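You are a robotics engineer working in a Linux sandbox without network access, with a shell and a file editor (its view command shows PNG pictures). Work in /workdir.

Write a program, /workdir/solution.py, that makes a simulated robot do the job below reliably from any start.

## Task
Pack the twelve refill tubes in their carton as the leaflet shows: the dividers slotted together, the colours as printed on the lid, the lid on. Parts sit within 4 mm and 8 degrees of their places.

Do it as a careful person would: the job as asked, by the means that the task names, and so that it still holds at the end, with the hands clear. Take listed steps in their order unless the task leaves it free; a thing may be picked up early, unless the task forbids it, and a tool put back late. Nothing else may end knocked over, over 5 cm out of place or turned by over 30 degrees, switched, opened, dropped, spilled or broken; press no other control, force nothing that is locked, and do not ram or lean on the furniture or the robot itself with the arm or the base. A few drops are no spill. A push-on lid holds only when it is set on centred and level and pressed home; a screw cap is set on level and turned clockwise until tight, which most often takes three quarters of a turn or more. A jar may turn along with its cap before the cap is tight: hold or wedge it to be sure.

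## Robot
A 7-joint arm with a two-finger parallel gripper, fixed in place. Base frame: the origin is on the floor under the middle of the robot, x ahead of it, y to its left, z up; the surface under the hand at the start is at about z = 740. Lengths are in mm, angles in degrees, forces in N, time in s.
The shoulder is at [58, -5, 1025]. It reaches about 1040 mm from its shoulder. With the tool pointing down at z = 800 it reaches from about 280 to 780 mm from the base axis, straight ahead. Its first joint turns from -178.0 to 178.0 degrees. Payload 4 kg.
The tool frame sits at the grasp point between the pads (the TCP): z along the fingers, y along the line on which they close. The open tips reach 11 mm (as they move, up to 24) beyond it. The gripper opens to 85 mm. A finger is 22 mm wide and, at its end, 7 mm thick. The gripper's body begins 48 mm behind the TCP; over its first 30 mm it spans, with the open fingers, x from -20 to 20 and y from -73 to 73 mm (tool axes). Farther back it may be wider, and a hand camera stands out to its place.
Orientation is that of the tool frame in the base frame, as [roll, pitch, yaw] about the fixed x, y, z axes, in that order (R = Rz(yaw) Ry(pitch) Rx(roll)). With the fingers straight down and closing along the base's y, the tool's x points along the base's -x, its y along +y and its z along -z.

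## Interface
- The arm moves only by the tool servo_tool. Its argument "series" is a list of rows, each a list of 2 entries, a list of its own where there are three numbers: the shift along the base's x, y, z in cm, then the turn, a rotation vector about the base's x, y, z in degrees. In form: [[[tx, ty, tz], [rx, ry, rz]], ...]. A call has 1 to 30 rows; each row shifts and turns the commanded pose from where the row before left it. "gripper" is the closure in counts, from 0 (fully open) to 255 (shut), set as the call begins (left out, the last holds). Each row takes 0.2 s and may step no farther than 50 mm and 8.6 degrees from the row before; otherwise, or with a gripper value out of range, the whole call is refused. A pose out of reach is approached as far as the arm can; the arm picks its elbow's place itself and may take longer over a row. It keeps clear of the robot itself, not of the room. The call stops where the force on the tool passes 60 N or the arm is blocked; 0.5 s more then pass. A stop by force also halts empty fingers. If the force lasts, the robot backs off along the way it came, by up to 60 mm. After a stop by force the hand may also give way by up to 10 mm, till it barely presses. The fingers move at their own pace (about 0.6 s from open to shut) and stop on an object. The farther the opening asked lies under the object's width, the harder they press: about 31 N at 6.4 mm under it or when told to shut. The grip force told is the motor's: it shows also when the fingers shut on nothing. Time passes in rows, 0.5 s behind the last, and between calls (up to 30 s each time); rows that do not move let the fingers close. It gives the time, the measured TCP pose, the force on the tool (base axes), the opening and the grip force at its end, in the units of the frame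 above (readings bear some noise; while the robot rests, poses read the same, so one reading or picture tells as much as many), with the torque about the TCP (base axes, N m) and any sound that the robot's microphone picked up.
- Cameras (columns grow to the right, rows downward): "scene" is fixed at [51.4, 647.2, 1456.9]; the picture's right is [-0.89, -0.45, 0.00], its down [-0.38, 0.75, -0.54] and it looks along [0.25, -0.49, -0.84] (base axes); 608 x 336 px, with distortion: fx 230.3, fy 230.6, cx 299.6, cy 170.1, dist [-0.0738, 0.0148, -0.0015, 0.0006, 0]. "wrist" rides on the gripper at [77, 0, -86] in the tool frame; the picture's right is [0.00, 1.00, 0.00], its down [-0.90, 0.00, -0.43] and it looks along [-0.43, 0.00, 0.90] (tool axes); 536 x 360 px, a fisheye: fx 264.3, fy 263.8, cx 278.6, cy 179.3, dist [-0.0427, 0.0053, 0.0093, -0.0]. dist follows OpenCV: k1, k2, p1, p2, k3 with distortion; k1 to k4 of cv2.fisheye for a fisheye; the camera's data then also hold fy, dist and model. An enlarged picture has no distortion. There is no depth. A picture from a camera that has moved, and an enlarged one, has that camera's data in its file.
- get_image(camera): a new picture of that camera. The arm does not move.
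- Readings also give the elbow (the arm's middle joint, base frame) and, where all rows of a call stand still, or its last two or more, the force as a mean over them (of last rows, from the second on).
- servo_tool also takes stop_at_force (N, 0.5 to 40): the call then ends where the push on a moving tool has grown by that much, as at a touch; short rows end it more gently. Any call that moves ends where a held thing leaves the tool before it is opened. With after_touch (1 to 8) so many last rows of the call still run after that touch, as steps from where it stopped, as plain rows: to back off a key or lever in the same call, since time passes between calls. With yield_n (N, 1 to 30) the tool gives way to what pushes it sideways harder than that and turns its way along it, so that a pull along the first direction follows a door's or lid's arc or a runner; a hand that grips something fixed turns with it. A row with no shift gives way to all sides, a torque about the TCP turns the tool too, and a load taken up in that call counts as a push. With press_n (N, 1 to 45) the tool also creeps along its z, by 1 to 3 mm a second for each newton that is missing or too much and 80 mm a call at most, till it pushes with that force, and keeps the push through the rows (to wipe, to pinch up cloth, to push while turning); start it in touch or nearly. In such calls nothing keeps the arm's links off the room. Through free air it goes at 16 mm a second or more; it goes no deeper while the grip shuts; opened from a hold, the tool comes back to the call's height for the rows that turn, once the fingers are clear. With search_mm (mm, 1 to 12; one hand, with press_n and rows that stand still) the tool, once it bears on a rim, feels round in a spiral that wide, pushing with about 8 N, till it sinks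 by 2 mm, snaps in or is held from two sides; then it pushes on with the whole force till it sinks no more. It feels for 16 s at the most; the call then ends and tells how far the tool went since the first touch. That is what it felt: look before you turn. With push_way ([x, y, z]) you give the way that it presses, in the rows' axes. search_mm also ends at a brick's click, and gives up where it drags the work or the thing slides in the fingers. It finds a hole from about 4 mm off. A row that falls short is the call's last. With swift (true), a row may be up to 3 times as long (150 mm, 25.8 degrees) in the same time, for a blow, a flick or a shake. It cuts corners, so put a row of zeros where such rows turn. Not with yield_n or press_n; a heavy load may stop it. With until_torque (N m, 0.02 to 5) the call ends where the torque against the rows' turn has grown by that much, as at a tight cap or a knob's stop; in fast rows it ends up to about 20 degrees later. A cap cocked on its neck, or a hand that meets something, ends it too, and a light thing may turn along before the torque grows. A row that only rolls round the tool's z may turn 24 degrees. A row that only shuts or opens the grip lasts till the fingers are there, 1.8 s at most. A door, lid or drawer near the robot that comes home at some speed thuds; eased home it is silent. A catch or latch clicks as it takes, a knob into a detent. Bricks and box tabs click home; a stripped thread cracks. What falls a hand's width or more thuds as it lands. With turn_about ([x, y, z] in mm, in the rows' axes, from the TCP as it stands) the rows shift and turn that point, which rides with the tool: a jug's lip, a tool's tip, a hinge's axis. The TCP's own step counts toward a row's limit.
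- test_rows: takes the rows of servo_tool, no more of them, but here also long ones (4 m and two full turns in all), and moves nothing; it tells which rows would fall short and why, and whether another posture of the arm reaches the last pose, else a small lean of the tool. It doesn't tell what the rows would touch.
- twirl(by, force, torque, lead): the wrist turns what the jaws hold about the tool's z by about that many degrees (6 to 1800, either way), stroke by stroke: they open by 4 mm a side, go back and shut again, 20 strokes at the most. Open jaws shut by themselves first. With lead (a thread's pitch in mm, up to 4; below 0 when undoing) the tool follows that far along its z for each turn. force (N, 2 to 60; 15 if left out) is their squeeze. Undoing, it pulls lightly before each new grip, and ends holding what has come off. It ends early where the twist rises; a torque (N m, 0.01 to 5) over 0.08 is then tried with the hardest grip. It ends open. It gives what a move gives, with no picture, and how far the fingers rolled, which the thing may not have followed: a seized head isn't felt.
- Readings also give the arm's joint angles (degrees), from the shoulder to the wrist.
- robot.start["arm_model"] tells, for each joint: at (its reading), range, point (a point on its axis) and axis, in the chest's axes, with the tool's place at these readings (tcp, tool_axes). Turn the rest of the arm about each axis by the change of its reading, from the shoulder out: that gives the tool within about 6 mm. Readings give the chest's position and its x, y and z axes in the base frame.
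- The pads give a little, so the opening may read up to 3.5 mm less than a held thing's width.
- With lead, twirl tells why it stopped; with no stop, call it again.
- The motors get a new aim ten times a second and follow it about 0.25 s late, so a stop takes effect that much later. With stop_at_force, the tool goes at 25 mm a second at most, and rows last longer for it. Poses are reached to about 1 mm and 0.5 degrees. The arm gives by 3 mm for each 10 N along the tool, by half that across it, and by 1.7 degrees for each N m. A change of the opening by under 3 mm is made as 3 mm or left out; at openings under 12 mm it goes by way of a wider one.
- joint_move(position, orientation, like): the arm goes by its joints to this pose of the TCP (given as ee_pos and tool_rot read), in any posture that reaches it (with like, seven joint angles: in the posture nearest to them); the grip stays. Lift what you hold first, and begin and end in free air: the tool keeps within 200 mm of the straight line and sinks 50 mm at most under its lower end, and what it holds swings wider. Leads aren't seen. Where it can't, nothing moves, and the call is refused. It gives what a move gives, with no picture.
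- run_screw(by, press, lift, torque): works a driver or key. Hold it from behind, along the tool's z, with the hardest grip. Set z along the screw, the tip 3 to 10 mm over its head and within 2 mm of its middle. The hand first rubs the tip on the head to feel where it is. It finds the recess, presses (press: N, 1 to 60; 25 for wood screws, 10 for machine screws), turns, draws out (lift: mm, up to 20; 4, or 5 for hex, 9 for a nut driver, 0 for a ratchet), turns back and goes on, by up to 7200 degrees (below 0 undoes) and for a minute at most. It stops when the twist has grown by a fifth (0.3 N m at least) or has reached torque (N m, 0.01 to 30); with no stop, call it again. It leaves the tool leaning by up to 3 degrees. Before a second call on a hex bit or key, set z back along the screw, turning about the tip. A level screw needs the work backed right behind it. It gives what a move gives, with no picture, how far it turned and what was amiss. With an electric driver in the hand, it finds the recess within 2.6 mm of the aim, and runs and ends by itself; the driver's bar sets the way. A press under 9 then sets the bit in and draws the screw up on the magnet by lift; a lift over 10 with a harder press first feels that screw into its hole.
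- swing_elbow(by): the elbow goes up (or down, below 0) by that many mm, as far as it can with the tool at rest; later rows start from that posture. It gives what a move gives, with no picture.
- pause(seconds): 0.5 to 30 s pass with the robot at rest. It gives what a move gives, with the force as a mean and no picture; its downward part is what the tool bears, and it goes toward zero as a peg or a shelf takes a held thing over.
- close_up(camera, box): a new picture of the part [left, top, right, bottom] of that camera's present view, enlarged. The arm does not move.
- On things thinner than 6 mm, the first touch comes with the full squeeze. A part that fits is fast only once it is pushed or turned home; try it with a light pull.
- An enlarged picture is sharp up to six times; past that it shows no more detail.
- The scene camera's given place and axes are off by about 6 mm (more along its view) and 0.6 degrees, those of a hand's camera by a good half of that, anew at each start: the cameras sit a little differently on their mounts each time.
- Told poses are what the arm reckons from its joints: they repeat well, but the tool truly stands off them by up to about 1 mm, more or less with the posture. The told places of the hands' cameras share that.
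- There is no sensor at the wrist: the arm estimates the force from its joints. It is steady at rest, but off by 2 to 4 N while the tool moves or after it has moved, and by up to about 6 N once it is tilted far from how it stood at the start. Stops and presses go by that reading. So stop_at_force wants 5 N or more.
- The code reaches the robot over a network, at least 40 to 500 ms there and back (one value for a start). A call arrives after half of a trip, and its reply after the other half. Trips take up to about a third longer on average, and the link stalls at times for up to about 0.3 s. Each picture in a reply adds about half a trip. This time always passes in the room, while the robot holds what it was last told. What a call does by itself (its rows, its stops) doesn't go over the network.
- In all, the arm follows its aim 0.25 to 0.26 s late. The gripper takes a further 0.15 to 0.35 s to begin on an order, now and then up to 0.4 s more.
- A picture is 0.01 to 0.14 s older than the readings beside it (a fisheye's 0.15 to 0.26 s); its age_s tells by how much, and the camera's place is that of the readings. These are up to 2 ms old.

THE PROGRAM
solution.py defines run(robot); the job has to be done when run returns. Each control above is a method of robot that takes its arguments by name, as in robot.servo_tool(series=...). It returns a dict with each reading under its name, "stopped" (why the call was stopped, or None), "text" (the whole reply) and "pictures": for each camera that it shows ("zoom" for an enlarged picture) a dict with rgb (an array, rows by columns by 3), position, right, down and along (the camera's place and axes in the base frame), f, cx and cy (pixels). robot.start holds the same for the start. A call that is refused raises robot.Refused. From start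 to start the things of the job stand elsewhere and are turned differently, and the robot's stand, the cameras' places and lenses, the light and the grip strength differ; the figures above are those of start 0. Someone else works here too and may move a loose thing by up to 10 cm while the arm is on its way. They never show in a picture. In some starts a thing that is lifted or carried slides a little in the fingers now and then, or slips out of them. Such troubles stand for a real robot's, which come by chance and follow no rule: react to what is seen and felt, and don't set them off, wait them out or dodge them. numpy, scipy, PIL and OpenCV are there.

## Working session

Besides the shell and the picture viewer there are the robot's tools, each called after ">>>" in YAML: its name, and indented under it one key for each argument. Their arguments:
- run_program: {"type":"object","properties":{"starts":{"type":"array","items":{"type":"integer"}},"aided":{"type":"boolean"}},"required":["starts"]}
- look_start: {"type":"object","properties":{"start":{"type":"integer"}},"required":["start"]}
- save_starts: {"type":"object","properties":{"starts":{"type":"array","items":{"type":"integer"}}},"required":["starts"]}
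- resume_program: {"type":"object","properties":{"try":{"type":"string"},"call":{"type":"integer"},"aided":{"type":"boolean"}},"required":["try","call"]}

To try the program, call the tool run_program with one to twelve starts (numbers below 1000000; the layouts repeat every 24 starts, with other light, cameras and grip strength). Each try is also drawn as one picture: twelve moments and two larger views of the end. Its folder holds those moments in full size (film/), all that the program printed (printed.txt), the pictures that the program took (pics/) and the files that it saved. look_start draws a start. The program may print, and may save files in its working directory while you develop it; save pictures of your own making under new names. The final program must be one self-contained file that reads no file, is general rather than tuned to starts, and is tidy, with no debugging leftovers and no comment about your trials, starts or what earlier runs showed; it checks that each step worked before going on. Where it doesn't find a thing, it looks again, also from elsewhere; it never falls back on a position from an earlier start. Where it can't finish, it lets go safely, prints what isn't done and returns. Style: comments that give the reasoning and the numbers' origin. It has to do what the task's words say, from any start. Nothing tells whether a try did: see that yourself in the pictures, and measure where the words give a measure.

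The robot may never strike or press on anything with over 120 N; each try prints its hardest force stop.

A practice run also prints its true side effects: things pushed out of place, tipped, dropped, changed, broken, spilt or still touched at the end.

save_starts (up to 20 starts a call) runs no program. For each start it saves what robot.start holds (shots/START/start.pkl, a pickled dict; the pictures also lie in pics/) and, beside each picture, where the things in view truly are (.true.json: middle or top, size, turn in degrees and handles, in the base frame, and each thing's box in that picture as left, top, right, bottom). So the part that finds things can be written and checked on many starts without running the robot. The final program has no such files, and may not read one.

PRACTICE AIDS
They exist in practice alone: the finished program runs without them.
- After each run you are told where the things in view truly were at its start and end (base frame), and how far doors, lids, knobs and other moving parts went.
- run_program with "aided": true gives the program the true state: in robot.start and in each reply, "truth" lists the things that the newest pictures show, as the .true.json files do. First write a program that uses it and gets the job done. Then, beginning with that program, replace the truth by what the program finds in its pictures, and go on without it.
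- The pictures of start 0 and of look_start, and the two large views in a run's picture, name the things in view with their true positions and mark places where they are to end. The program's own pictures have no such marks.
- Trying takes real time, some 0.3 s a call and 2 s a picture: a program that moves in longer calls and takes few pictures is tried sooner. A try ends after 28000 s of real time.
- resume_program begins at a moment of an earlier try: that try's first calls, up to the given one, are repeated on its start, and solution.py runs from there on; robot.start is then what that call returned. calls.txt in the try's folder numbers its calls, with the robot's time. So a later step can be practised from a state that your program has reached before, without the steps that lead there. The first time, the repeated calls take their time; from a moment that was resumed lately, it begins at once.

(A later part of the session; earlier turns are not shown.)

```bash
cd /workdir && wc -l src/*.py && cat src/a_head.py src/b_const.py src/c_geom.py src/c_hand.py
```

```text
   17 src/a_head.py
   23 src/b_const.py
   88 src/c_geom.py
   41 src/c_hand.py
   66 src/d_view.py
   60 src/e_sight.py
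  173 src/f_fit.py
  154 src/g_things.py
  114 src/h_arm.py
  448 src/i_parts.py
  164 src/j_bench.py
  296 src/k_job.py
 1644 total
"""Pack twelve refill tubes in their carton: short dividers, long divider, tubes, lid.

Lengths are in mm, angles in degrees, forces in N. Things are found by fitting their
known shapes to the wrist camera's pictures; every part is looked at just before it is
taken, again in the hand over the carton, and once more after it is let go.
"""
from bisect import bisect_left
from copy import copy
from itertools import product

import cv2
import numpy as np
from scipy import ndimage
from scipy.optimize import least_squares
from scipy.spatial import cKDTree
from scipy.spatial.transform import Rotation


# ---------------------------------------------------------------- the parts, measured

TABLE = 740.0                           # as the task gives it; the survey measures it
COLOURS = ("red", "blue", "yellow")
PITCH = 44.0                            # between grooves, between cells, between the lid's dots
CARTON = np.array([133.0, 53.0, 70.0])  # half length, half width, height
RIM = np.array([131.5, 51.5])           # the middle of the wall's cut edge
FLOOR = 3.0                             # the carton's floor over the table
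ROW = 22.25                             # a row of cells from the carton's middle
SHORT, LONG = 50.0, 129.5               # half lengths of the dividers
DIVIDER_HEIGHT, DIVIDER_THICKNESS = 40.0, 3.0
NOTCH = 20.0                            # how deep the dividers are slotted
RACK_HEIGHT, RACK_PITCH = 24.0, 32.0    # the dividers' holders, and the spacing of their slots
RACKED = 50.0                           # a racked divider's top over the table
TUBE_RADIUS, TUBE_HEIGHT = 16.0, 60.0   # the cap is the widest part
BODY_RADIUS, LABEL = 14.8, 7.2          # under the cap; the coloured label begins this high
LID = np.array([136.5, 57.0, 27.0])     # half length, half width, height
DOT_ROW, DOT_RADIUS = 30.8, 13.75       # the printed dots
BAR = np.array([41.0, 9.0, 27.0])       # the handle: half length, half width, top over the lid's
CAMERA = np.array([76.9, 0.0, -86.3])   # the wrist camera's told place in the tool frame
MAT = np.array([95.0, 122.0, 108.0])    # the table's green mat in neutral light
LEAFLET = np.array([210.0, 297.0, 27.0])  # an A3 sheet: half width, slant height, lean back in degrees

# ---------------------------------------------------------------- geometry

UP = np.array([0.0, 0.0, 1.0])
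FINGERS_DOWN = np.diag([1.0, -1.0, -1.0])


def wrap(angle, period=360.0):
    return (angle + period / 2) % period - period / 2


def unit(v):
    return v / np.maximum(np.linalg.norm(v, axis=-1, keepdims=True), 1e-9)


def heading(angle):
    return np.array([np.cos(np.radians(angle)), np.sin(np.radians(angle)), 0.0])


def bearing(v):
    return float(np.degrees(np.arctan2(v[1], v[0])))


def turn(vector):
    """Rotation matrix of a rotation vector given in degrees."""
    return cv2.Rodrigues(np.radians(np.asarray(vector, float)))[0]


def turn_of(matrix):
    return np.degrees(Rotation.from_matrix(matrix).as_rotvec())


def angle_between(a, b):
    return float(np.degrees(np.arccos(np.clip(unit(a) @ unit(b), -1, 1))))


class Pose:
    """A place and an orientation; called on points, it carries them to the outer frame."""

    def __init__(self, p=(0, 0, 0), R=np.eye(3)):
        self.p, self.R = np.array(p, float), np.array(R, float)

    @staticmethod
    def flat(x, y, z, yaw):
        return Pose((x, y, z), turn((0, 0, yaw)))

    def __call__(self, points):
        return np.asarray(points, float) @ self.R.T + self.p

    def __mul__(self, other):
        return Pose(self(other.p), self.R @ other.R)

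    def inverse(self):
        return Pose(-self.p @ self.R, self.R.T)

    def local(self, points):
        return (np.asarray(points, float) - self.p) @ self.R

    def shifted(self, by):
        return Pose(self.p + by, self.R)

    def nudged(self, six):
        """Shifted and turned along and about its own axes."""
        return self * Pose(six[:3], turn(six[3:]))

    def moved(self, six):
        """Shifted and turned along and about the outer axes."""
        return Pose(self.p + six[:3], turn(six[3:]) @ self.R)

    @property
    def yaw(self):
        return bearing(self.R[:, 0])

    @property
    def tilt(self):
        return angle_between(self.R[:, 2], UP)


def hand_axes(yaw, lean=0.0, toward=0.0):
    """Tool axes: fingers down, camera on the side `yaw`, tips swung by `lean` `toward` a bearing."""
    return turn(lean * heading(toward - 90)) @ turn((0, 0, yaw)) @ FINGERS_DOWN


def lean_and_yaw(R):
    """The reverse of hand_axes, with the lean as a rotation vector that turns along with the yaw."""
    lean = unit(np.cross(-UP, R[:, 2])) * angle_between(-UP, R[:, 2])
    yaw = bearing(turn(-lean) @ R[:, 0])
    return lean @ turn((0, 0, yaw)), yaw


# ---------------------------------------------------------------- the hand's shape

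def tip_reach(opening):
    """How far the fingertips stand beyond the TCP: they swing on 57 mm links, 11 mm when open."""
    return np.sqrt(57.15 ** 2 - (opening / 2 - 4.9) ** 2) - 32.6


def hand_boxes(opening):
    """The hand as boxes (low corner, high corner) in the tool frame; the camera sees the first nine."""
    tip, y = tip_reach(opening), opening / 2
    finger = [((-11, y, tip - 6.5), (11, y + 7, tip)),
              ((-11, y, tip - 42), (11, y + 13.3, tip - 6.5)),
              ((-19, y, tip - 62), (19, y + 33, tip - 42)),
              ((-19, 0.8 * y, -80), (19, max(y + 33, 63), tip - 62))]
    mirrored = [((x0, -y1, z0), (x1, -y0, z1)) for (x0, y0, z0), (x1, y1, z1) in finger]
    rest = [((-20, -40, -85), (20, 40, -48)),       # palm
            ((-52, -45, -150), (45, 45, -80)),      # motor
            ((45, -18, -130), (102, 18, -76)),      # camera
            ((40, -47, -180), (84, 47, -126)),      # the arm's own camera housing
            ((-50, -50, -350), (50, 50, -150))]     # wrist
    return np.array(finger + mirrored + rest, float)


def box_corners(low, high):
    return np.array([(x, y, z) for x in (low[0], high[0]) for y in (low[1], high[1]) for z in (low[2], high[2])])


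def lowest(boxes, frame):
    """The height of the lowest corner of boxes that ride on a frame."""
    return float(frame.p[2] + np.minimum(boxes[:, 0] * frame.R[2], boxes[:, 1] * frame.R[2]).sum(1).min())


def clearance(boxes, frame, points):
    """The least distance from the points to boxes that ride on `frame`; below 0 inside one."""
    if not len(points):
        return np.inf
    local = frame.local(points)[:, None]
    outside = np.maximum(boxes[:, 0] - local, local - boxes[:, 1])
    return float((np.linalg.norm(np.maximum(outside, 0), axis=-1) + np.minimum(outside.max(-1), 0)).min())
```

```bash
cd /workdir && cat src/d_view.py src/e_sight.py
```

```text
# ---------------------------------------------------------------- pictures

class View:
    """One picture with its lens and its place. `mount` corrects the told place of the camera."""

    def __init__(self, picture, tool=None, opening=None):
        self.rgb = np.asarray(picture["rgb"])
        self.height, self.width = self.rgb.shape[:2]
        self.focal = np.array([picture["f"], picture.get("fy", picture["f"])])
        self.centre = np.array([picture["cx"], picture["cy"]])
        self.fisheye = picture.get("model") == "fisheye"
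        self.dist = np.append(picture.get("dist", []), np.zeros(5))
        axes = np.column_stack([picture["right"], picture["down"], picture["along"]])
        # The hand camera's place is reckoned from the TCP, so that what is seen and what is moved to agree.
        self.told = Pose(picture["position"] if tool is None else tool(CAMERA), Rotation.from_matrix(axes).as_matrix())
        self.pose = self.told
        self.tool, self.opening = tool, opening

    def remount(self, mount):
        self.pose = self.told.nudged(mount)
        return self

    def _fish(self, t):
        k = self.dist
        return 1 + t ** 2 * (k[0] + t ** 2 * (k[1] + t ** 2 * (k[2] + t ** 2 * k[3])))

    def _bend(self, a, b):
        k = self.dist
        r2 = np.minimum(a * a + b * b, 4.0)
        g = 1 + r2 * (k[0] + r2 * (k[1] + r2 * k[4]))
        return (a * g + 2 * k[2] * a * b + k[3] * (r2 + 2 * a * a),
                b * g + 2 * k[3] * a * b + k[2] * (r2 + 2 * b * b))

    def project(self, points, pose=None):
        x, y, z = np.moveaxis((pose or self.pose).local(points), -1, 0)
        if self.fisheye:
            r = np.maximum(np.hypot(x, y), 1e-9)
            t = np.minimum(np.arctan2(r, z), 1.5)
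            scale = t * self._fish(t) / r
            a, b = x * scale, y * scale
        else:
            z = np.maximum(z, 1.0)
            a, b = self._bend(x / z, y / z)
        return np.stack([a, b], -1) * self.focal + self.centre

    def rays(self, pixels):
        a, b = np.moveaxis((np.asarray(pixels, float) - self.centre) / self.focal, -1, 0)
        if self.fisheye:
            t = seen = np.maximum(np.hypot(a, b), 1e-9)
            for _ in range(6):
                t = seen / self._fish(t)
            d = [a / seen * np.sin(t), b / seen * np.sin(t), np.cos(t)]
        else:
            x, y = a, b
            for _ in range(8):
                bent = self._bend(x, y)
                x, y = x + a - bent[0], y + b - bent[1]
            d = [x, y, np.ones_like(x)]
        return unit(np.stack(d, -1)) @ self.pose.R.T

    def on_level(self, pixels, z):
        """Where the rays of these pixels meet the level plane at height z."""
        d = self.rays(pixels)
        return self.pose.p + d * ((z - self.pose.p[2]) / np.minimum(d[..., 2], -0.02))[..., None]



def ramp(x, low, high):
    return np.clip((x - low) / (high - low), 0, 1).astype(np.float32)


def sample(field, pixels):
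    pixels = np.asarray(pixels, np.float32)
    if not pixels.size:
        return np.zeros(pixels.shape[:-1])
    flat = pixels.reshape(-1, pixels.shape[-2], 2)
    return cv2.remap(field, flat, None, cv2.INTER_LINEAR).reshape(pixels.shape[:-1])


class Sight(View):
    """A picture sorted into soft masks of the things' colours, with the green mat as the grey card."""

    def __init__(self, picture, tool=None, opening=None, mat=None):
        super().__init__(picture, tool, opening)
        hue, saturation, value = np.moveaxis(cv2.cvtColor(self.rgb, cv2.COLOR_RGB2HSV), -1, 0)
        green = (hue > 38) & (hue < 100) & (saturation > 28) & (saturation < 160) & (value > 55)
        self.mat = np.median(self.rgb[green], 0) if green.sum() > 2000 else MAT if mat is None else mat
        r, g, b = np.moveaxis((self.rgb * (MAT / self.mat)).astype(np.float32), -1, 0)
        total = r + g + b + 12
        warm, sunny = (r - g) / total, (g - b) / total
        self.fields = {
            "light": r,
            "red": ramp(warm - 1.2 * np.maximum(sunny - 0.03, 0), 0.06, 0.22),
            "blue": ramp(-sunny, 0.04, 0.16),
            "yellow": ramp(sunny - np.maximum(warm - 0.08, 0), 0.12, 0.22),
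            "card": ramp(warm, 0.0, 0.04) * ramp(warm, 0.22, 0.17) * ramp(sunny, 0.02, 0.05) * ramp(sunny, 0.19, 0.15),
            "mat": ramp(warm, -0.02, -0.05) * ramp(sunny, -0.03, 0.0) * ramp(sunny, 0.15, 0.1),
            "white": ramp(np.minimum(np.minimum(r, g), b), 140, 170) * ramp(np.abs(warm) + np.abs(sunny), 0.08, 0.05)}
        self.fields["dot"] = np.maximum.reduce([self.fields[name] for name in COLOURS])
        self.fields["face"] = self.fields["card"] * ramp(r, 120, 160)
        self.fields["base"] = ramp(np.minimum(np.minimum(r, g), b), 90, 130) * (1 - self.fields["mat"] - self.fields["dot"]).clip(0)
        self.clear = np.ones((self.height, self.width), np.float32)
        if tool is not None:
            # The fisheye's picture is a disc, black from 1.07 focal lengths out.
            rows, columns = np.indices(self.clear.shape)
            self.clear[np.hypot(columns - self.centre[0], rows - self.centre[1]) > 1.07 * self.focal[0]] = 0
            for low, high in hand_boxes(opening)[:9]:
                self.hide(tool(box_corners(low - 1.5, high + 1.5)))

    def hide(self, points):
        """Leaves out the part of the picture that a convex thing covers; its edges bend in a fisheye."""
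        share = np.linspace(0, 1, 7)[:, None, None, None]
        pixels = self.project(points[:, None] * share + points * (1 - share)).reshape(-1, 2)
        cv2.fillConvexPoly(self.clear, cv2.convexHull(pixels.round().astype(np.int32)), 0)

    def without(self, solids):
        """A copy in which these convex things are left out."""
        sight = copy(self)
        sight.clear = self.clear.copy()
        for corners in solids:
            sight.hide(corners)
        return sight

    def sees(self, points):
        return sample(self.clear, self.project(np.atleast_2d(points))) > 0.99
```

```bash
cd /workdir && cat src/f_fit.py src/g_things.py
```

```text
# ---------------------------------------------------------------- coarse search and fine fit

class Plan:
    """A square of the table seen from straight above, pieced together from sights."""

    def __init__(self, centre, half, step=2.0):
        self.step = step
        ticks = np.arange(-half, half + step, step)
        self.xy = np.stack(np.meshgrid(ticks, ticks), -1) + np.asarray(centre)[:2]

    def pixels(self, sight, z):
        return sight.project(np.dstack([self.xy, np.full(self.xy.shape[:2], z)]))

    def layer(self, sights, z, read, unseen=0.0):
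        """The mean over the sights of read(sight, pixels) on the level z; near sights count more."""
        total, weight = np.full(self.xy.shape[:2], 1e-3 * unseen), 1e-3
        for sight in sights:
            pixels = self.pixels(sight, z)
            share = sample(sight.clear, pixels) / (1 + ((self.xy - sight.pose.p[:2]) ** 2).sum(-1) / 250 ** 2) ** 2
            total, weight = total + share * read(sight, pixels), weight + share
        return (total / weight).astype(np.float32)

    def colour(self, sights, z, name, unseen=0.0):
        return self.layer(sights, z, lambda sight, pixels: sample(sight.fields[name], pixels), unseen)

    def cut_edges(self, sights, z):
        """Card's cut edges face the light: brown lines under 10 mm wide, brighter than both sides."""
        def read(sight, pixels):
            line = cv2.morphologyEx(sample(sight.fields["light"], pixels), cv2.MORPH_TOPHAT, np.ones((5, 5)))
            return ramp(line, 4, 30) * sample(sight.fields["card"], pixels)
        return cv2.GaussianBlur(cv2.dilate(self.layer(sights, z, read), np.ones((3, 3))), (0, 0), 1.0)

    def covers(self, point, margin=25):
        return bool((self.xy[0, 0] + margin < point[:2]).all() and (point[:2] < self.xy[-1, -1] - margin).all())

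    def within(self, pose, half_length, half_width):
        local = (self.xy - pose.p[:2]) @ pose.R[:2, :2]
        return (np.abs(local) < (half_length, half_width)).all(-1)

    def mean_under(self, layer, points, yaw):
        """For every place, the layer's mean under the points when they are put there, turned by yaw."""
        cells = np.round(points[:, :2] @ turn((0, 0, yaw))[:2, :2].T / self.step).astype(int)
        half = np.abs(cells).max()
        kernel = np.zeros((2 * half + 1, 2 * half + 1), np.float32)
        np.add.at(kernel, (cells[:, 1] + half, cells[:, 0] + half), 1 / len(points))
        return cv2.filter2D(layer, -1, kernel, borderType=cv2.BORDER_CONSTANT)

    def best(self, score, yaws, z):
        """The flat pose with the highest score(yaw), and that score."""
        found = []
        for yaw in yaws:
            scores = score(yaw)
            at = np.unravel_index(scores.argmax(), scores.shape)
            found.append((Pose.flat(*self.xy[at], z, yaw), float(scores[at])))
        return max(found, key=lambda f: f[1])


class Edges:
    """Points on a thing's edges, in its own frame: `along` the edge, `out` across it, and the half
    width of a bright line there (0 for a step that falls outward)."""

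    def __init__(self, field, points, along, out, half=0.0):
        self.field, self.points = field, np.asarray(points, float)
        self.along, self.out = (np.broadcast_to(np.asarray(v, float), self.points.shape) for v in (along, out))
        self.half = half

    def trace(self, sight, pose, span):
        """Looks `span` pixels to both sides of each visible point. Gives the points that show an edge,
        its pixels and normals, and how many points are visible."""
        at = sight.project(pose(self.points))
        seen = sample(sight.clear, at) > 0.99
        if not seen.any():
            return np.zeros((0, 3)), np.zeros((0, 2)), np.zeros((0, 2)), 0
        points, at = self.points[seen], at[seen]
        tangent = unit(sight.project(pose(points + self.along[seen])) - at)
        normal = tangent[:, ::-1] * (1, -1)
        scale = ((sight.project(pose(points + self.out[seen])) - at) * normal).sum(1)
        normal *= np.where(scale < 0, -1, 1)[:, None]
        width = self.half * np.abs(scale)[:, None]
        steps = np.arange(-span, span + 0.01, 0.2)

        def read(name, offset):
            middle = at[:, None] + normal[:, None] * (steps + offset)[..., None]
            return sum(sample(sight.fields[name], middle + k * tangent[:, None]) for k in (-0.7, 0.0, 0.7)) / 3

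        response = read(self.field, width - 0.7) - read(self.field, width + 0.7)
        if self.half:
            # Against white paper the line's outer side is a step up instead.
            response = np.maximum(response, -response * read("white", width + 2))
            rise = read(self.field, 0.7 - width) - read(self.field, -0.7 - width)
            response = (response + rise - 0.5 * np.abs(response - rise)) / 2
        response = ndimage.gaussian_filter1d(response, 1.5, axis=1)
        peak = np.clip(response.argmax(1), 1, len(steps) - 2)
        before, top, after = (response[np.arange(len(peak)), peak + k] for k in (-1, 0, 1))
        ok = (top > (6 if self.field == "light" else 0.15)) & (top >= np.maximum(before, after))
        marks = at + normal * (steps[peak] + 0.1 * (after - before) / np.maximum(2 * top - before - after, 1e-6))[:, None]
        ok[ok] = sample(sight.clear, marks[ok]) > 0.99
        return points[ok], marks[ok], normal[ok], len(points)


FLAT, UPRIGHT, FREE = [0, 1, 5], [0, 1], [0, 1, 2, 3, 4, 5]


def six_of(values, free):
    six = np.zeros(6)
    six[free] = values
    return six


def misses(sight, pose, traced, camera=None):
    points, marks, normals, _ = traced
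    return ((sight.project(pose(points), camera) - marks) * normals).sum(1)


def fit(sights, outline, pose, free=FLAT, spans=(6, 3, 2)):
    """Moves the pose till the edges that outline(sight, pose) lists lie on those in the pictures.
    Gives the pose and, for each kind of edge, how many points agree and how many are visible."""
    for span in spans:
        traces = [[(sight, edges.trace(sight, pose, span)) for edges in outline(sight, pose)] for sight in sights]

        def residuals(values):
            moved = pose.moved(six_of(values, free))
            return np.concatenate([misses(sight, moved, traced) for row in traces for sight, traced in row]
                                  + [values / 20])
        values = least_squares(residuals, np.zeros(len(free)), loss="cauchy", f_scale=span / 4).x
        pose = pose.moved(six_of(values, free))
    agree = np.array([[(np.abs(misses(sight, pose, traced)) < 1).sum() for sight, traced in row] for row in traces])
    visible = np.array([[traced[3] for _, traced in row] for row in traces])
    return pose, agree.sum(0), visible.sum(0)


def hunt(sights, probes, flat, heights):
    """The pose of a thing that may lie anyhow, and a score up to 1. Each probe is (field, points, weight):
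    the thing's points that should show that field, or not, if the weight is below 0. Trial poses, the
    orientation `flat` turned and tipped at random, are strewn on the first field and bred."""
    random = np.random.default_rng(0)

    def score(places, axes):
        total = np.zeros(len(places))
        for (field, points, weight), sight in product(probes, sights):
            pixels = sight.project(places[:, None] + points @ axes.transpose(0, 2, 1))
            total += weight * ((2 * sample(sight.fields[field], pixels) - 1) * sample(sight.clear, pixels)).mean(1)
        return total / len(sights) / sum(abs(weight) for _, _, weight in probes)

    def jolted(axes, by):
        return Rotation.from_rotvec(np.radians(by)).as_matrix() @ axes

    seeds = []
    for sight in sights:
        pixels = np.argwhere(sight.fields[probes[0][0]] * sight.clear > 0.6)[:, ::-1]
        if len(pixels):
            seeds.append(sight.on_level(random.choice(pixels, 6000), random.uniform(*heights, 6000)))
    if not seeds:
        return Pose(), 0.0
    places = np.vstack(seeds)
    count, middle = len(places), probes[0][1].mean(0)
    axes = jolted(flat, random.uniform(0, 360, (count, 1)) * UP)
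    axes = jolted(axes, random.normal(0, 25, (count, 3)) * random.integers(0, 2, (count, 1)))
    places -= axes @ middle
    # Each of the best climbs on its own, so that a good start is not crowded out by a lucky one.
    best = np.argsort(-score(places, axes))[:120]
    places, axes = places[best], axes[best]
    for size in np.geomspace(6, 0.4, 28):
        jolts = random.normal(0, size, (len(places), 24, 6)) * (np.arange(24) > 0)[:, None]
        tried_axes = jolted(np.repeat(axes, 24, 0), 1.5 * jolts[..., 3:].reshape(-1, 3))
        tried = ((places + axes @ middle)[:, None] + jolts[..., :3]).reshape(-1, 3) - tried_axes @ middle
        scores = score(tried, tried_axes).reshape(-1, 24)
        keep = np.argsort(-scores.max(1))[:max(8, int(0.9 * len(places)))]
        best = 24 * keep + scores.argmax(1)[keep]
        places, axes = tried[best], tried_axes[best]
    return Pose(places[0], axes[0]), float(scores.max())


# ---------------------------------------------------------------- the things
# The carton's frame is on the table under its middle; a divider's and a lid's in the middle of the top;
# a tube's in its centre. x runs along the length, z is up.

def line(start, end, step=4.0):
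    start, end = np.array(start, float), np.array(end, float)
    return np.linspace(start, end, int(np.linalg.norm(end - start) / step) + 1)


def sheet_of(half_length, half_width, z=0.0, step=6.0):
    return np.vstack([line((-half_length, v, z), (half_length, v, z), step)
                      for v in np.linspace(-half_width, half_width, int(2 * half_width / step) + 1)])


def carton_outline(sight=None, pose=None):
    (u, v), z = RIM, CARTON[2]
    return ([Edges("light", line((5 - u, s * v, z), (u - 5, s * v, z), 6), (1, 0, 0), (0, s, 0), 1.1) for s in (-1, 1)]
            + [Edges("light", line((s * u, 4 - v, z), (s * u, v - 4, z)), (0, 1, 0), (s, 0, 0), 1.1) for s in (-1, 1)])


def search_carton(sights, plan, table):
    z = table + CARTON[2]
    edges = plan.cut_edges(sights, z)
    filled = 1 - np.maximum(plan.colour(sights, z, "mat", 0.3), plan.colour(sights, z, "white"))
    near_mat = cv2.dilate(plan.colour(sights, table, "mat", 0.3), np.ones((15, 15)))
    walls = [e.points for e in carton_outline()]
    sides, ends, inside = np.vstack(walls[:2]), np.vstack(walls[2:]), sheet_of(*RIM - 6)
    around = np.vstack(walls) * (1.2, 1.5, 0)
    return plan.best(lambda yaw: (plan.mean_under(edges, sides, yaw) + plan.mean_under(edges, ends, yaw)) / 2
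                     * plan.mean_under(filled, inside, yaw) ** 3 * plan.mean_under(near_mat, around, yaw),
                     np.arange(0, 180, 2.5), table)


def calibrate(sights, carton):
    """The wrist camera's true seat on its mount, and the carton's pose and so the table's height, from
    the rim in all sights: views from opposite sides tell a camera's error from the carton's place."""
    mount = np.zeros(6)
    for span in (8, 5, 3, 2):
        traces = [(sight, edges.trace(sight.remount(mount), carton, span))
                  for sight in sights for edges in carton_outline()]

        def residuals(x):
            moved = carton.nudged(six_of(x[6:], [0, 1, 2, 5]))
            return np.concatenate([misses(sight, moved, traced, sight.told.nudged(x[:6])) for sight, traced in traces]
                                  + [x[:3] / 20, x[3:6] / 2, x[6:] / 50])
        x = least_squares(residuals, np.append(mount, np.zeros(4)), loss="cauchy", f_scale=span / 5).x
        mount, carton = x[:6], carton.nudged(six_of(x[6:], [0, 1, 2, 5]))
    return mount, carton


def divider_outline(half_length):
    """Of a standing one: the top edge as a bright line, in two halves, and its two ends."""
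    return ([Edges("light", line((s * 8, 0, 0), (s * (half_length - 3), 0, 0), 3), (1, 0, 0), (0, 1, 0), 1.5)
             for s in (-1, 1)]
            + [Edges("light", line((s * half_length, -0.4, 0), (s * half_length, 0.4, 0), 0.2), (0, 1, 0), (s, 0, 0))
               for s in (-1, 1)])


def face_outline(half_length, pose):
    """Of a fallen one: the border of its upper face."""
    x, y, z = half_length, np.sign(pose.R[2, 1]) * DIVIDER_THICKNESS / 2, -DIVIDER_HEIGHT
    return ([Edges("light", line((4 - x, y, at), (x - 4, y, at)), (1, 0, 0), (0, 0, s)) for at, s in ((0, 1), (z, -1))]
            + [Edges("light", line((s * x, y, -4), (s * x, y, z + 6), 3), UP, (s, 0, 0)) for s in (-1, 1)])


def search_dividers(sights, plan, table, half_length, offsets, yaws, others):
    """A rack with dividers at these offsets across it, away from the other things' (pose, half sizes)."""
    z = table + RACKED
    edges = plan.cut_edges(sights, z)
    dark = plan.layer(sights, table + 15, lambda sight, pixels: ramp(sample(sight.fields["light"], pixels), 75, 55))
    mat = plan.colour(sights, z, "mat", 0.5)
    for pose, half in others:
        edges[plan.within(pose, half[0] + 8, half[1] + 8)] = 0
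    tops = np.vstack([line((-half_length, v, 0), (half_length, v, 0), 2) for v in offsets])
    beyond = np.vstack([line((s * (half_length + 5), v, 0), (s * (half_length + 25), v, 0), 2)
                        for v in offsets for s in (-1, 1)])
    rack = np.vstack([sheet_of(half_length / 2, 14) + (0, v, 0) for v in offsets])
    return plan.best(lambda yaw: (plan.mean_under(edges, tops, yaw) - 0.3 * plan.mean_under(edges, beyond, yaw))
                     * ramp(plan.mean_under(dark, rack, yaw), -0.1, 0.2)
                     * ramp(plan.mean_under(mat, beyond, yaw), -0.2, 0.4), yaws, z)


def ring(radius, count):
    angles = np.linspace(0, 2 * np.pi, count, endpoint=False)
    return radius * np.column_stack([np.cos(angles), np.sin(angles), np.zeros(count)])


def lid_dots():
    return np.array([((i - 2.5) * PITCH, side * DOT_ROW, 0) for side in (1, -1) for i in range(6)])


def lid_outline(sight, pose):
    """The printed dots, against the white squares they sit on, but for what the handle hides or is seen too flat."""
    eye, out, edges = pose.local(sight.pose.p), ring(1, 12), []
    for dot in lid_dots():
        rays = unit(eye - dot - DOT_RADIUS * out)
        passed = dot + DOT_RADIUS * out + rays / np.maximum(rays[:, 2:], 0.01) * np.linspace(0, BAR[2], 8)[:, None, None]
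        shown = out[(rays[:, 2] > 0.35) & ~(np.abs(passed[..., :2]) < BAR[:2] + 3).all(-1).any(0)]
        edges.append(Edges("dot", dot + DOT_RADIUS * shown, np.cross(UP, shown), shown))
    return edges


def search_lid(sights, plan, z, yaws):
    dotted, white = plan.colour(sights, z, "dot"), plan.colour(sights, z, "white")
    dots = np.vstack([dot + ring(7, 6) for dot in lid_dots()])
    corners = np.vstack([dot + ring(22, 8)[1::2] for dot in lid_dots()])
    return plan.best(lambda yaw: plan.mean_under(dotted, dots, yaw) * ramp(plan.mean_under(white, corners, yaw), 0, 0.6),
                     yaws, z)


def read_lid(sights, lid):
    """The colour of each dot, in the order of lid_dots; None unless there are four of each."""
    colours = []
    for dot in lid_dots():
        spots = lid(dot + ring(7, 8))
        colours.append(max(COLOURS, key=lambda name: sum(
            (sample(s.fields[name], s.project(spots)) * s.sees(spots)).sum() for s in sights)))
    return colours if all(colours.count(name) == 4 for name in COLOURS) else None


def tube_outline(colour, sight, pose):
    """The coloured silhouette: the outer arcs of the cap's top and the label's foot, and the two sides."""
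    eye, out, top = pose.local(sight.pose.p), ring(1, 36), TUBE_HEIGHT / 2
    edges = []
    for radius, z, end in ((TUBE_RADIUS, top - 0.5, 1), (BODY_RADIUS, LABEL - top, -1)):
        arc = out[(out @ eye > radius) != (end * (eye[2] - z) > 0)]
        edges.append(Edges(colour, radius * arc + UP * z, np.cross(UP, arc), arc))
    away = np.hypot(*eye[:2])
    side = np.degrees(np.arccos(min(TUBE_RADIUS / away, 1)))
    levels = [(TUBE_RADIUS, z) for z in (26, 22, 18)] + [(BODY_RADIUS, z) for z in (2, -4, -10, -16)]
    spots = [(r * heading(bearing(eye) + s * side), z) for s in (-1, 1) for r, z in levels if away > 40]
    points = np.array([p + UP * z for p, z in spots]).reshape(-1, 3)
    return edges + [Edges(colour, points, UP, unit(points * (1, 1, 0)))]


def search_tubes(sights, plan, table, colour):
    """Places where a standing tube's colour fills its section at every height, best first."""
    disc = np.vstack([ring(r, 12) for r in (5, 9, 13)])
    levels = [plan.mean_under(plan.colour(sights, table + z, colour), disc, 0) for z in (12, 35, TUBE_HEIGHT)]
    score = np.minimum.reduce(levels) + 0.2 * levels[-1]
    peaks = np.argwhere((score == ndimage.maximum_filter(score, int(28 / plan.step))) & (score > 0.7))
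    return [Pose((*plan.xy[i, j], table + TUBE_HEIGHT / 2)) for i, j in sorted(peaks, key=lambda at: -score[tuple(at)])]


def search_leaflet(sights, plan, table, facing):
    """The foot of the white sheet: x along it, y away from the robot."""
    white = plan.colour(sights, table, "white")
    half = LEAFLET[0]
    paper, before = sheet_of(half, 6) + (0, 12, 0), sheet_of(half, 6) - (0, 12, 0)
    beside = np.vstack([sheet_of(12, 6) + (s * (half + 20), 6, 0) for s in (-1, 1)])
    return plan.best(lambda yaw: plan.mean_under(white, paper, yaw) - plan.mean_under(white, before, yaw)
                     - 0.5 * plan.mean_under(white, beside, yaw), facing - 90 + np.arange(-70, 70, 2.0), table)
```

```bash
cd /workdir && cat src/h_arm.py src/j_bench.py
```

```text
# ---------------------------------------------------------------- the arm

class Reach:
    """Where the arm gets to, from its link lengths; the elbow is taken to point up."""

    def __init__(self, start):
        model = start["arm_model"]
        chest = Pose(start["chest position"], np.array(start["chest axes"]).T)
        point = chest(model["point"])
        self.shoulder = np.append(point[0][:2], point[1][2])
        axis = np.array(model["axis"]) @ chest.R.T
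        self.upper = abs((point[3] - point[1]) @ axis[2])
        self.fore = abs((point[5] - point[3]) @ axis[4])
        self.hand = float(np.linalg.norm(chest(model["tcp"]) - point[5]))

    def polar(self, p):
        d = np.asarray(p)[:2] - self.shoulder[:2]
        return float(np.hypot(*d)), bearing(d)

    def point(self, radius, azimuth, z):
        return np.append(self.shoulder[:2] + radius * heading(azimuth)[:2], z)

    def posture(self, tool):
        """Spare length of the stretched arm, and the angles of joints 4 to 7."""
        wrist = tool.p - self.hand * tool.R[:, 2]
        radius, azimuth = self.polar(wrist)
        rise = wrist[2] - self.shoulder[2]
        a, b, span = self.upper, self.fore, np.hypot(radius, rise)
        elbow = np.arccos(np.clip((span ** 2 - a * a - b * b) / (2 * a * b), -1, 1))
        pitch = np.pi / 2 - np.arctan2(rise, radius) + np.arctan2(a * np.sin(elbow), b + a * np.cos(elbow))
        M = (turn((0, 0, azimuth)) @ turn((0, np.degrees(pitch), 0))).T @ tool.R
        return (a + b - span, np.degrees(elbow), bearing(M[:, 2]), angle_between(M[:, 2], UP),
                wrap(180 - bearing((-M[2, 0], M[2, 1]))))

    def elbow_height(self, tool):
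        wrist = tool.p - self.hand * tool.R[:, 2] - self.shoulder
        a, b, span = self.upper, self.fore, np.linalg.norm(wrist)
        lift = np.arccos(np.clip((a * a + span ** 2 - b * b) / (2 * a * span), -1, 1))
        return self.shoulder[2] + a * np.sin(np.arcsin(wrist[2] / span) + lift)

    def allows(self, tool, spare=8.0):
        """Inside the joints' ranges, and off the straight wrist where the servo would flail."""
        left, elbow, twist, bend, roll = self.posture(tool)
        return left >= spare and elbow < 135 and abs(twist) < 115 and 14 < bend < 108 and abs(roll) < 158


class Arm:
    """Moves to absolute poses through servo_tool, and keeps the last readings."""

    STILL = [[0.0, 0.0, 0.0], [0.0, 0.0, 0.0]]

    def __init__(self, robot):
        self.robot = robot
        self.reach = Reach(robot.start)
        self.last = robot.start

    @property
    def tool(self):
        axes = Rotation.from_euler("xyz", self.last["tool_rot"], degrees=True).as_matrix()
        return Pose(self.last["ee_pos"], axes)

    @property
    def opening(self):
        return self.last["gripper_width"]

    def way(self, start, goal, step=40.0, arc=True):
        """Poses from start to goal: round the shoulder, and turning the way that keeps joint 7 off its stop."""
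        (lean0, yaw0), (lean1, yaw1) = lean_and_yaw(start.R), lean_and_yaw(goal.R)
        (r0, a0), (r1, a1) = self.reach.polar(start.p), self.reach.polar(goal.p)
        spin = wrap(yaw1 - yaw0)
        if arc:
            now = self.last["joint angles"][6]
            roll = self.reach.posture(goal)[4] - now - wrap(self.reach.posture(start)[4] - now)
            spin += 360 * round((roll + a1 - a0 - spin) / 360)
        length = max(np.linalg.norm(goal.p - start.p), arc * np.radians(abs(a1 - a0)) * max(r0, r1))
        count = max(length / step, (abs(spin) + np.linalg.norm(lean1 - lean0)) / 7.5)
        # A long move starts and ends with a row of half the length, so that nothing is jerked.
        shares = np.ones(max(1, int(np.ceil(count - 1e-6))))
        if len(shares) > 2 and step > 10:
            shares = np.concatenate([[0.5], shares[1:], [0.5]])
        poses = []
        for s in np.cumsum(shares) / shares.sum():
            p = start.p + s * (goal.p - start.p)
            if arc:
                p = self.reach.point(r0 + s * (r1 - r0), a0 + s * (a1 - a0), p[2])
            poses.append(Pose(p, turn((0, 0, yaw0 + s * spin)) @ turn(lean0 + s * (lean1 - lean0)) @ FINGERS_DOWN))
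        return poses

    def follow(self, poses, rest=1, **options):
        """Runs through the poses; False if the robot stopped or fell short on the way."""
        rows, before = [], self.tool
        for pose in poses:
            rows.append([((pose.p - before.p) / 10).tolist(), turn_of(pose.R @ before.R.T).tolist()])
            before = pose
        rows += [self.STILL] * rest
        for first in range(0, len(rows), 30):
            self.last = self.robot.servo_tool(series=rows[first:first + 30], **options)
            if self.last["stopped"] or np.linalg.norm(self.tool.p - poses[min(first + 29, len(poses) - 1)].p) > 6:
                return False
        return True

    def straight(self, goal, step=30.0, **options):
        return self.follow(self.way(self.tool, goal, step, arc=False), **options)

    def raise_elbow(self):
        """The servo shares each turn of the hand with the elbow, which so creeps sideways and down."""
        if self.last["elbow"][2] < self.reach.elbow_height(self.tool) - 30:
            self.last = self.robot.swing_elbow(by=300)

    def grip(self, opening):
        """Counts for an opening, from the gripper's own readings; 0 shuts it with the full squeeze."""
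        counts = np.interp(opening, (0, 2.9, 18.0, 33.3, 42.8, 85.1), (255, 245, 200, 155, 128, 0))
        self.last = self.robot.servo_tool(series=[self.STILL], gripper=int(round(counts)))


# ---------------------------------------------------------------- what is on the table, and ways between

class Bench:
    """What is known of the table and the hand's load, and the poses and ways that keep the hand clear."""

    def __init__(self, reach):
        self.reach, self.table = reach, TABLE
        self.carton, self.leaflet, self.lid = Carton(self), Leaflet(self), Lid(self)
        self.racks = Rack(self, 30.0, 80.0), Rack(self, 75.0, 17.0)
        self.dividers = [Divider(self, self.racks[0], SHORT, k * RACK_PITCH) for k in range(-2, 3)]
        self.dividers.append(Divider(self, self.racks[1], LONG, 0.0))
        self.tubes = [Tube(self, colour) for colour in COLOURS for _ in range(4)]
        self.parts = self.dividers + self.tubes + [self.lid]
        self.bare = np.zeros((0, 3))
        self.held = self.grip = None

    def loose(self, colour=None):
        return [tube for tube in self.tubes if colour in (None, tube.colour) and not tube.packed]

    def obstacles(self, *without):
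        things = [thing for thing in self.parts + [self.carton, self.leaflet, *self.racks]
                  if thing not in without and (thing.known or thing.packed)]
        return np.vstack([np.zeros((0, 3))] + [thing.now()(thing.shape) for thing in things])

    def note_bare_mat(self, sights, plan):
        """Spots in easy reach where something could be set down."""
        mat = plan.mean_under(plan.colour(sights, self.table, "mat"), sheet_of(30, 30), 0)
        spots = plan.xy[::8, ::8][mat[::8, ::8] > 0.8]
        self.bare = np.array([(*xy, self.table) for xy in spots if 400 < self.reach.polar(xy)[0] < 600]).reshape(-1, 3)

    def free_spots(self, part, count=3):
        """The bare spots with most room, up to the 150 mm that a leaning hand needs; near ones first."""
        room = cKDTree(self.obstacles(part)[:, :2]).query(self.bare[:, :2])[0].clip(0, 150)
        spots = []
        for spot in self.bare[np.argsort(np.linalg.norm(self.bare - self.carton.pose.p, axis=1) / 20 - room)]:
            if len(spots) < count and all(np.linalg.norm(spot - other) > 60 for other in spots):
                spots.append(spot)
        return spots

    def room(self, tool, opening, points):
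        """The gap between the hand and the points; the fingertips may just touch the table."""
        boxes = hand_boxes(opening)
        near = points[np.linalg.norm(points - tool((0, 0, -90)), axis=1) < 200]
        return min(clearance(boxes, tool, near), lowest(boxes, tool) - self.table + 2)

    def raised(self, tool, opening, part=None, grip=None):
        """The pose straight above at which the hand passes 18 mm over the carton's rim, and its load 32 mm,
        as that may slide down by 23."""
        low = lowest(hand_boxes(opening), tool) - 18
        if part:
            low = min(low, lowest(part.body, tool * grip.inverse()) - 32)
        return tool.shifted(UP * (self.table + CARTON[2] - low))

    def lifted(self, tool, opening):
        """At least as high as that, with what the hand holds now."""
        return max(tool, self.raised(tool, opening, self.held, self.grip), key=lambda pose: pose.p[2])

    def strain(self, *tools):
        """A cost for postures near the arm's limits, infinite beyond them."""
        cost = 0.0
        for tool in tools:
            if not self.reach.allows(tool):
                return np.inf
            spare, _, twist, bend, roll = self.reach.posture(tool)
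            cost = max(cost, (roll / 105) ** 4 + (twist / 70) ** 4 + 0.15 * max(25 - spare, 0) + 0.3 * max(25 - bend, 0))
        return cost

    def way_in(self, part, pose, grip):
        """Where the hand looks at a part from, where it begins the last stretch, and where it grips."""
        tool = pose * grip
        near = tool.shifted(30 * part.approach(pose, grip))
        return self.raised(near, grip.spread).shifted(UP * part.look_from), near, tool

    def around(self, part):
        """What the hand has to keep clear of when it takes a part; a racked one's grips allow for the rack."""
        return self.obstacles(part, *[part.rack] if isinstance(part, Divider) and part.racked else [])

    def best_take(self, part, pose, grip, points, limit):
        """From which side to apply a grip, as (cost, grip); (limit, None) if no side costs less."""
        options = []
        for angle in part.turns(pose):
            turned = grip.at(Pose.flat(0, 0, 0, angle) * grip)
            if self.reach.allows(pose * turned):
                way = self.way_in(part, pose, turned)
                options.append((self.strain(*way, self.raised(way[2], grip.width, part, turned)), turned, way))
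        best = (limit, None)
        for cost, turned, way in sorted(options, key=lambda option: option[0]):
            if cost >= best[0]:
                break
            gap = min(self.room(tool, grip.spread, points) for tool in way[1:])
            cost += 1.5 * max(7 - gap, 0)
            if gap > 0.5 and cost < best[0]:
                best = (cost, turned)
        return best

    def best_put(self, part, grip, targets, drop, limit=np.inf):
        """How to set a held part on one of the targets, as (cost, the target as the part is turned for it, the
        height over it, `drop` at most, at which the fingers still have room to open)."""
        points, options = self.obstacles(part), []
        for target in targets:
            for turned in (spun(target, angle) for angle in part.turns(target)):
                if self.reach.allows(turned * grip):
                    options.append((self.strain(turned * grip, self.raised(turned * grip, grip.width, part, grip)), turned))
        best = (limit, None, None)
        for cost, target in sorted(options, key=lambda option: option[0]):
            def fits(height):
                return self.room((target * grip).shifted(UP * height), grip.release, points) > 1.0
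            heights = [height for height in np.arange(drop, -0.1, -1) if cost + 0.5 * height < best[0]]
            if heights and fits(heights[0]):
                height = heights[bisect_left(heights, True, key=lambda height: not fits(height)) - 1]
                best = (cost + 0.5 * height, target, height)
        return best

    def plan(self, part, pose, targets, drop):
        """The grip that serves best both to take the part from a pose and to put it on one of the targets."""
        points = self.around(part) if pose is part.pose else self.obstacles(part)
        least, best = np.inf, None
        for cost, grip in sorted(part.grips(pose), key=lambda option: option[0]):
            if cost >= least:
                break
            taking, turned = self.best_take(part, pose, grip, points, least - cost)
            if turned:
                putting, target, _ = self.best_put(part, part.settled(turned), targets, drop, least - cost - taking)
                if target:
                    least, best = cost + taking + putting, turned
        LOG('plan', part.name, pose, least, best and np.round(lean_and_yaw(best.R)[0]), best and best.p)
        return best

    def rests(self, part):
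        """Lists of places to set a part down, each with the drop it allows: first those from which it can be
        packed, then those from which it can be brought to the first."""
        ready, halfway = part.rests()
        yield ready, 1.0
        points = self.obstacles(part)
        yield [pose for pose in halfway if clearance(part.body, pose, points) > -1 and self.plan(part, pose, ready, 1.0)], 9.0

    def way_across(self, arm, start, end):
        """Poses between two raised ones; drawn in toward the robot where the leaflet is in the way."""
        part, grip = self.held, self.grip
        points = self.obstacles(part)
        tall = points[points[:, 2] > self.table + CARTON[2] + 5]

        def gap(tool):
            load = clearance(part.body, tool * grip.inverse(), tall) if part else np.inf
            return min(self.room(tool, arm.opening, points), load)

        def drawn_in(tool, by):
            radius, azimuth = self.reach.polar(tool.p)
            return Pose(self.reach.point(max(radius - by, min(radius, 420)), azimuth, tool.p[2]), tool.R)

        wanted, ways = min(15.0, gap(start), gap(end)) - 1, []
        for by in (0, 50, 100, 170, 250):
            a, b = drawn_in(start, by), drawn_in(end, by)
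            poses = [self.lifted(tool, arm.opening) for tool in arm.way(a, b)]
            if by:
                poses = arm.way(start, a, arc=False) + poses + arm.way(b, end, arc=False)
            fault = sum(not self.reach.allows(tool, 3) for tool in poses) + max(wanted - min(map(gap, poses)), 0)
            ways.append((fault, poses))
            if not fault:
                break
        if min(w[0] for w in ways): LOG('way fault', [round(float(w[0]), 1) for w in ways])
        return min(ways, key=lambda way: way[0])[1]
```

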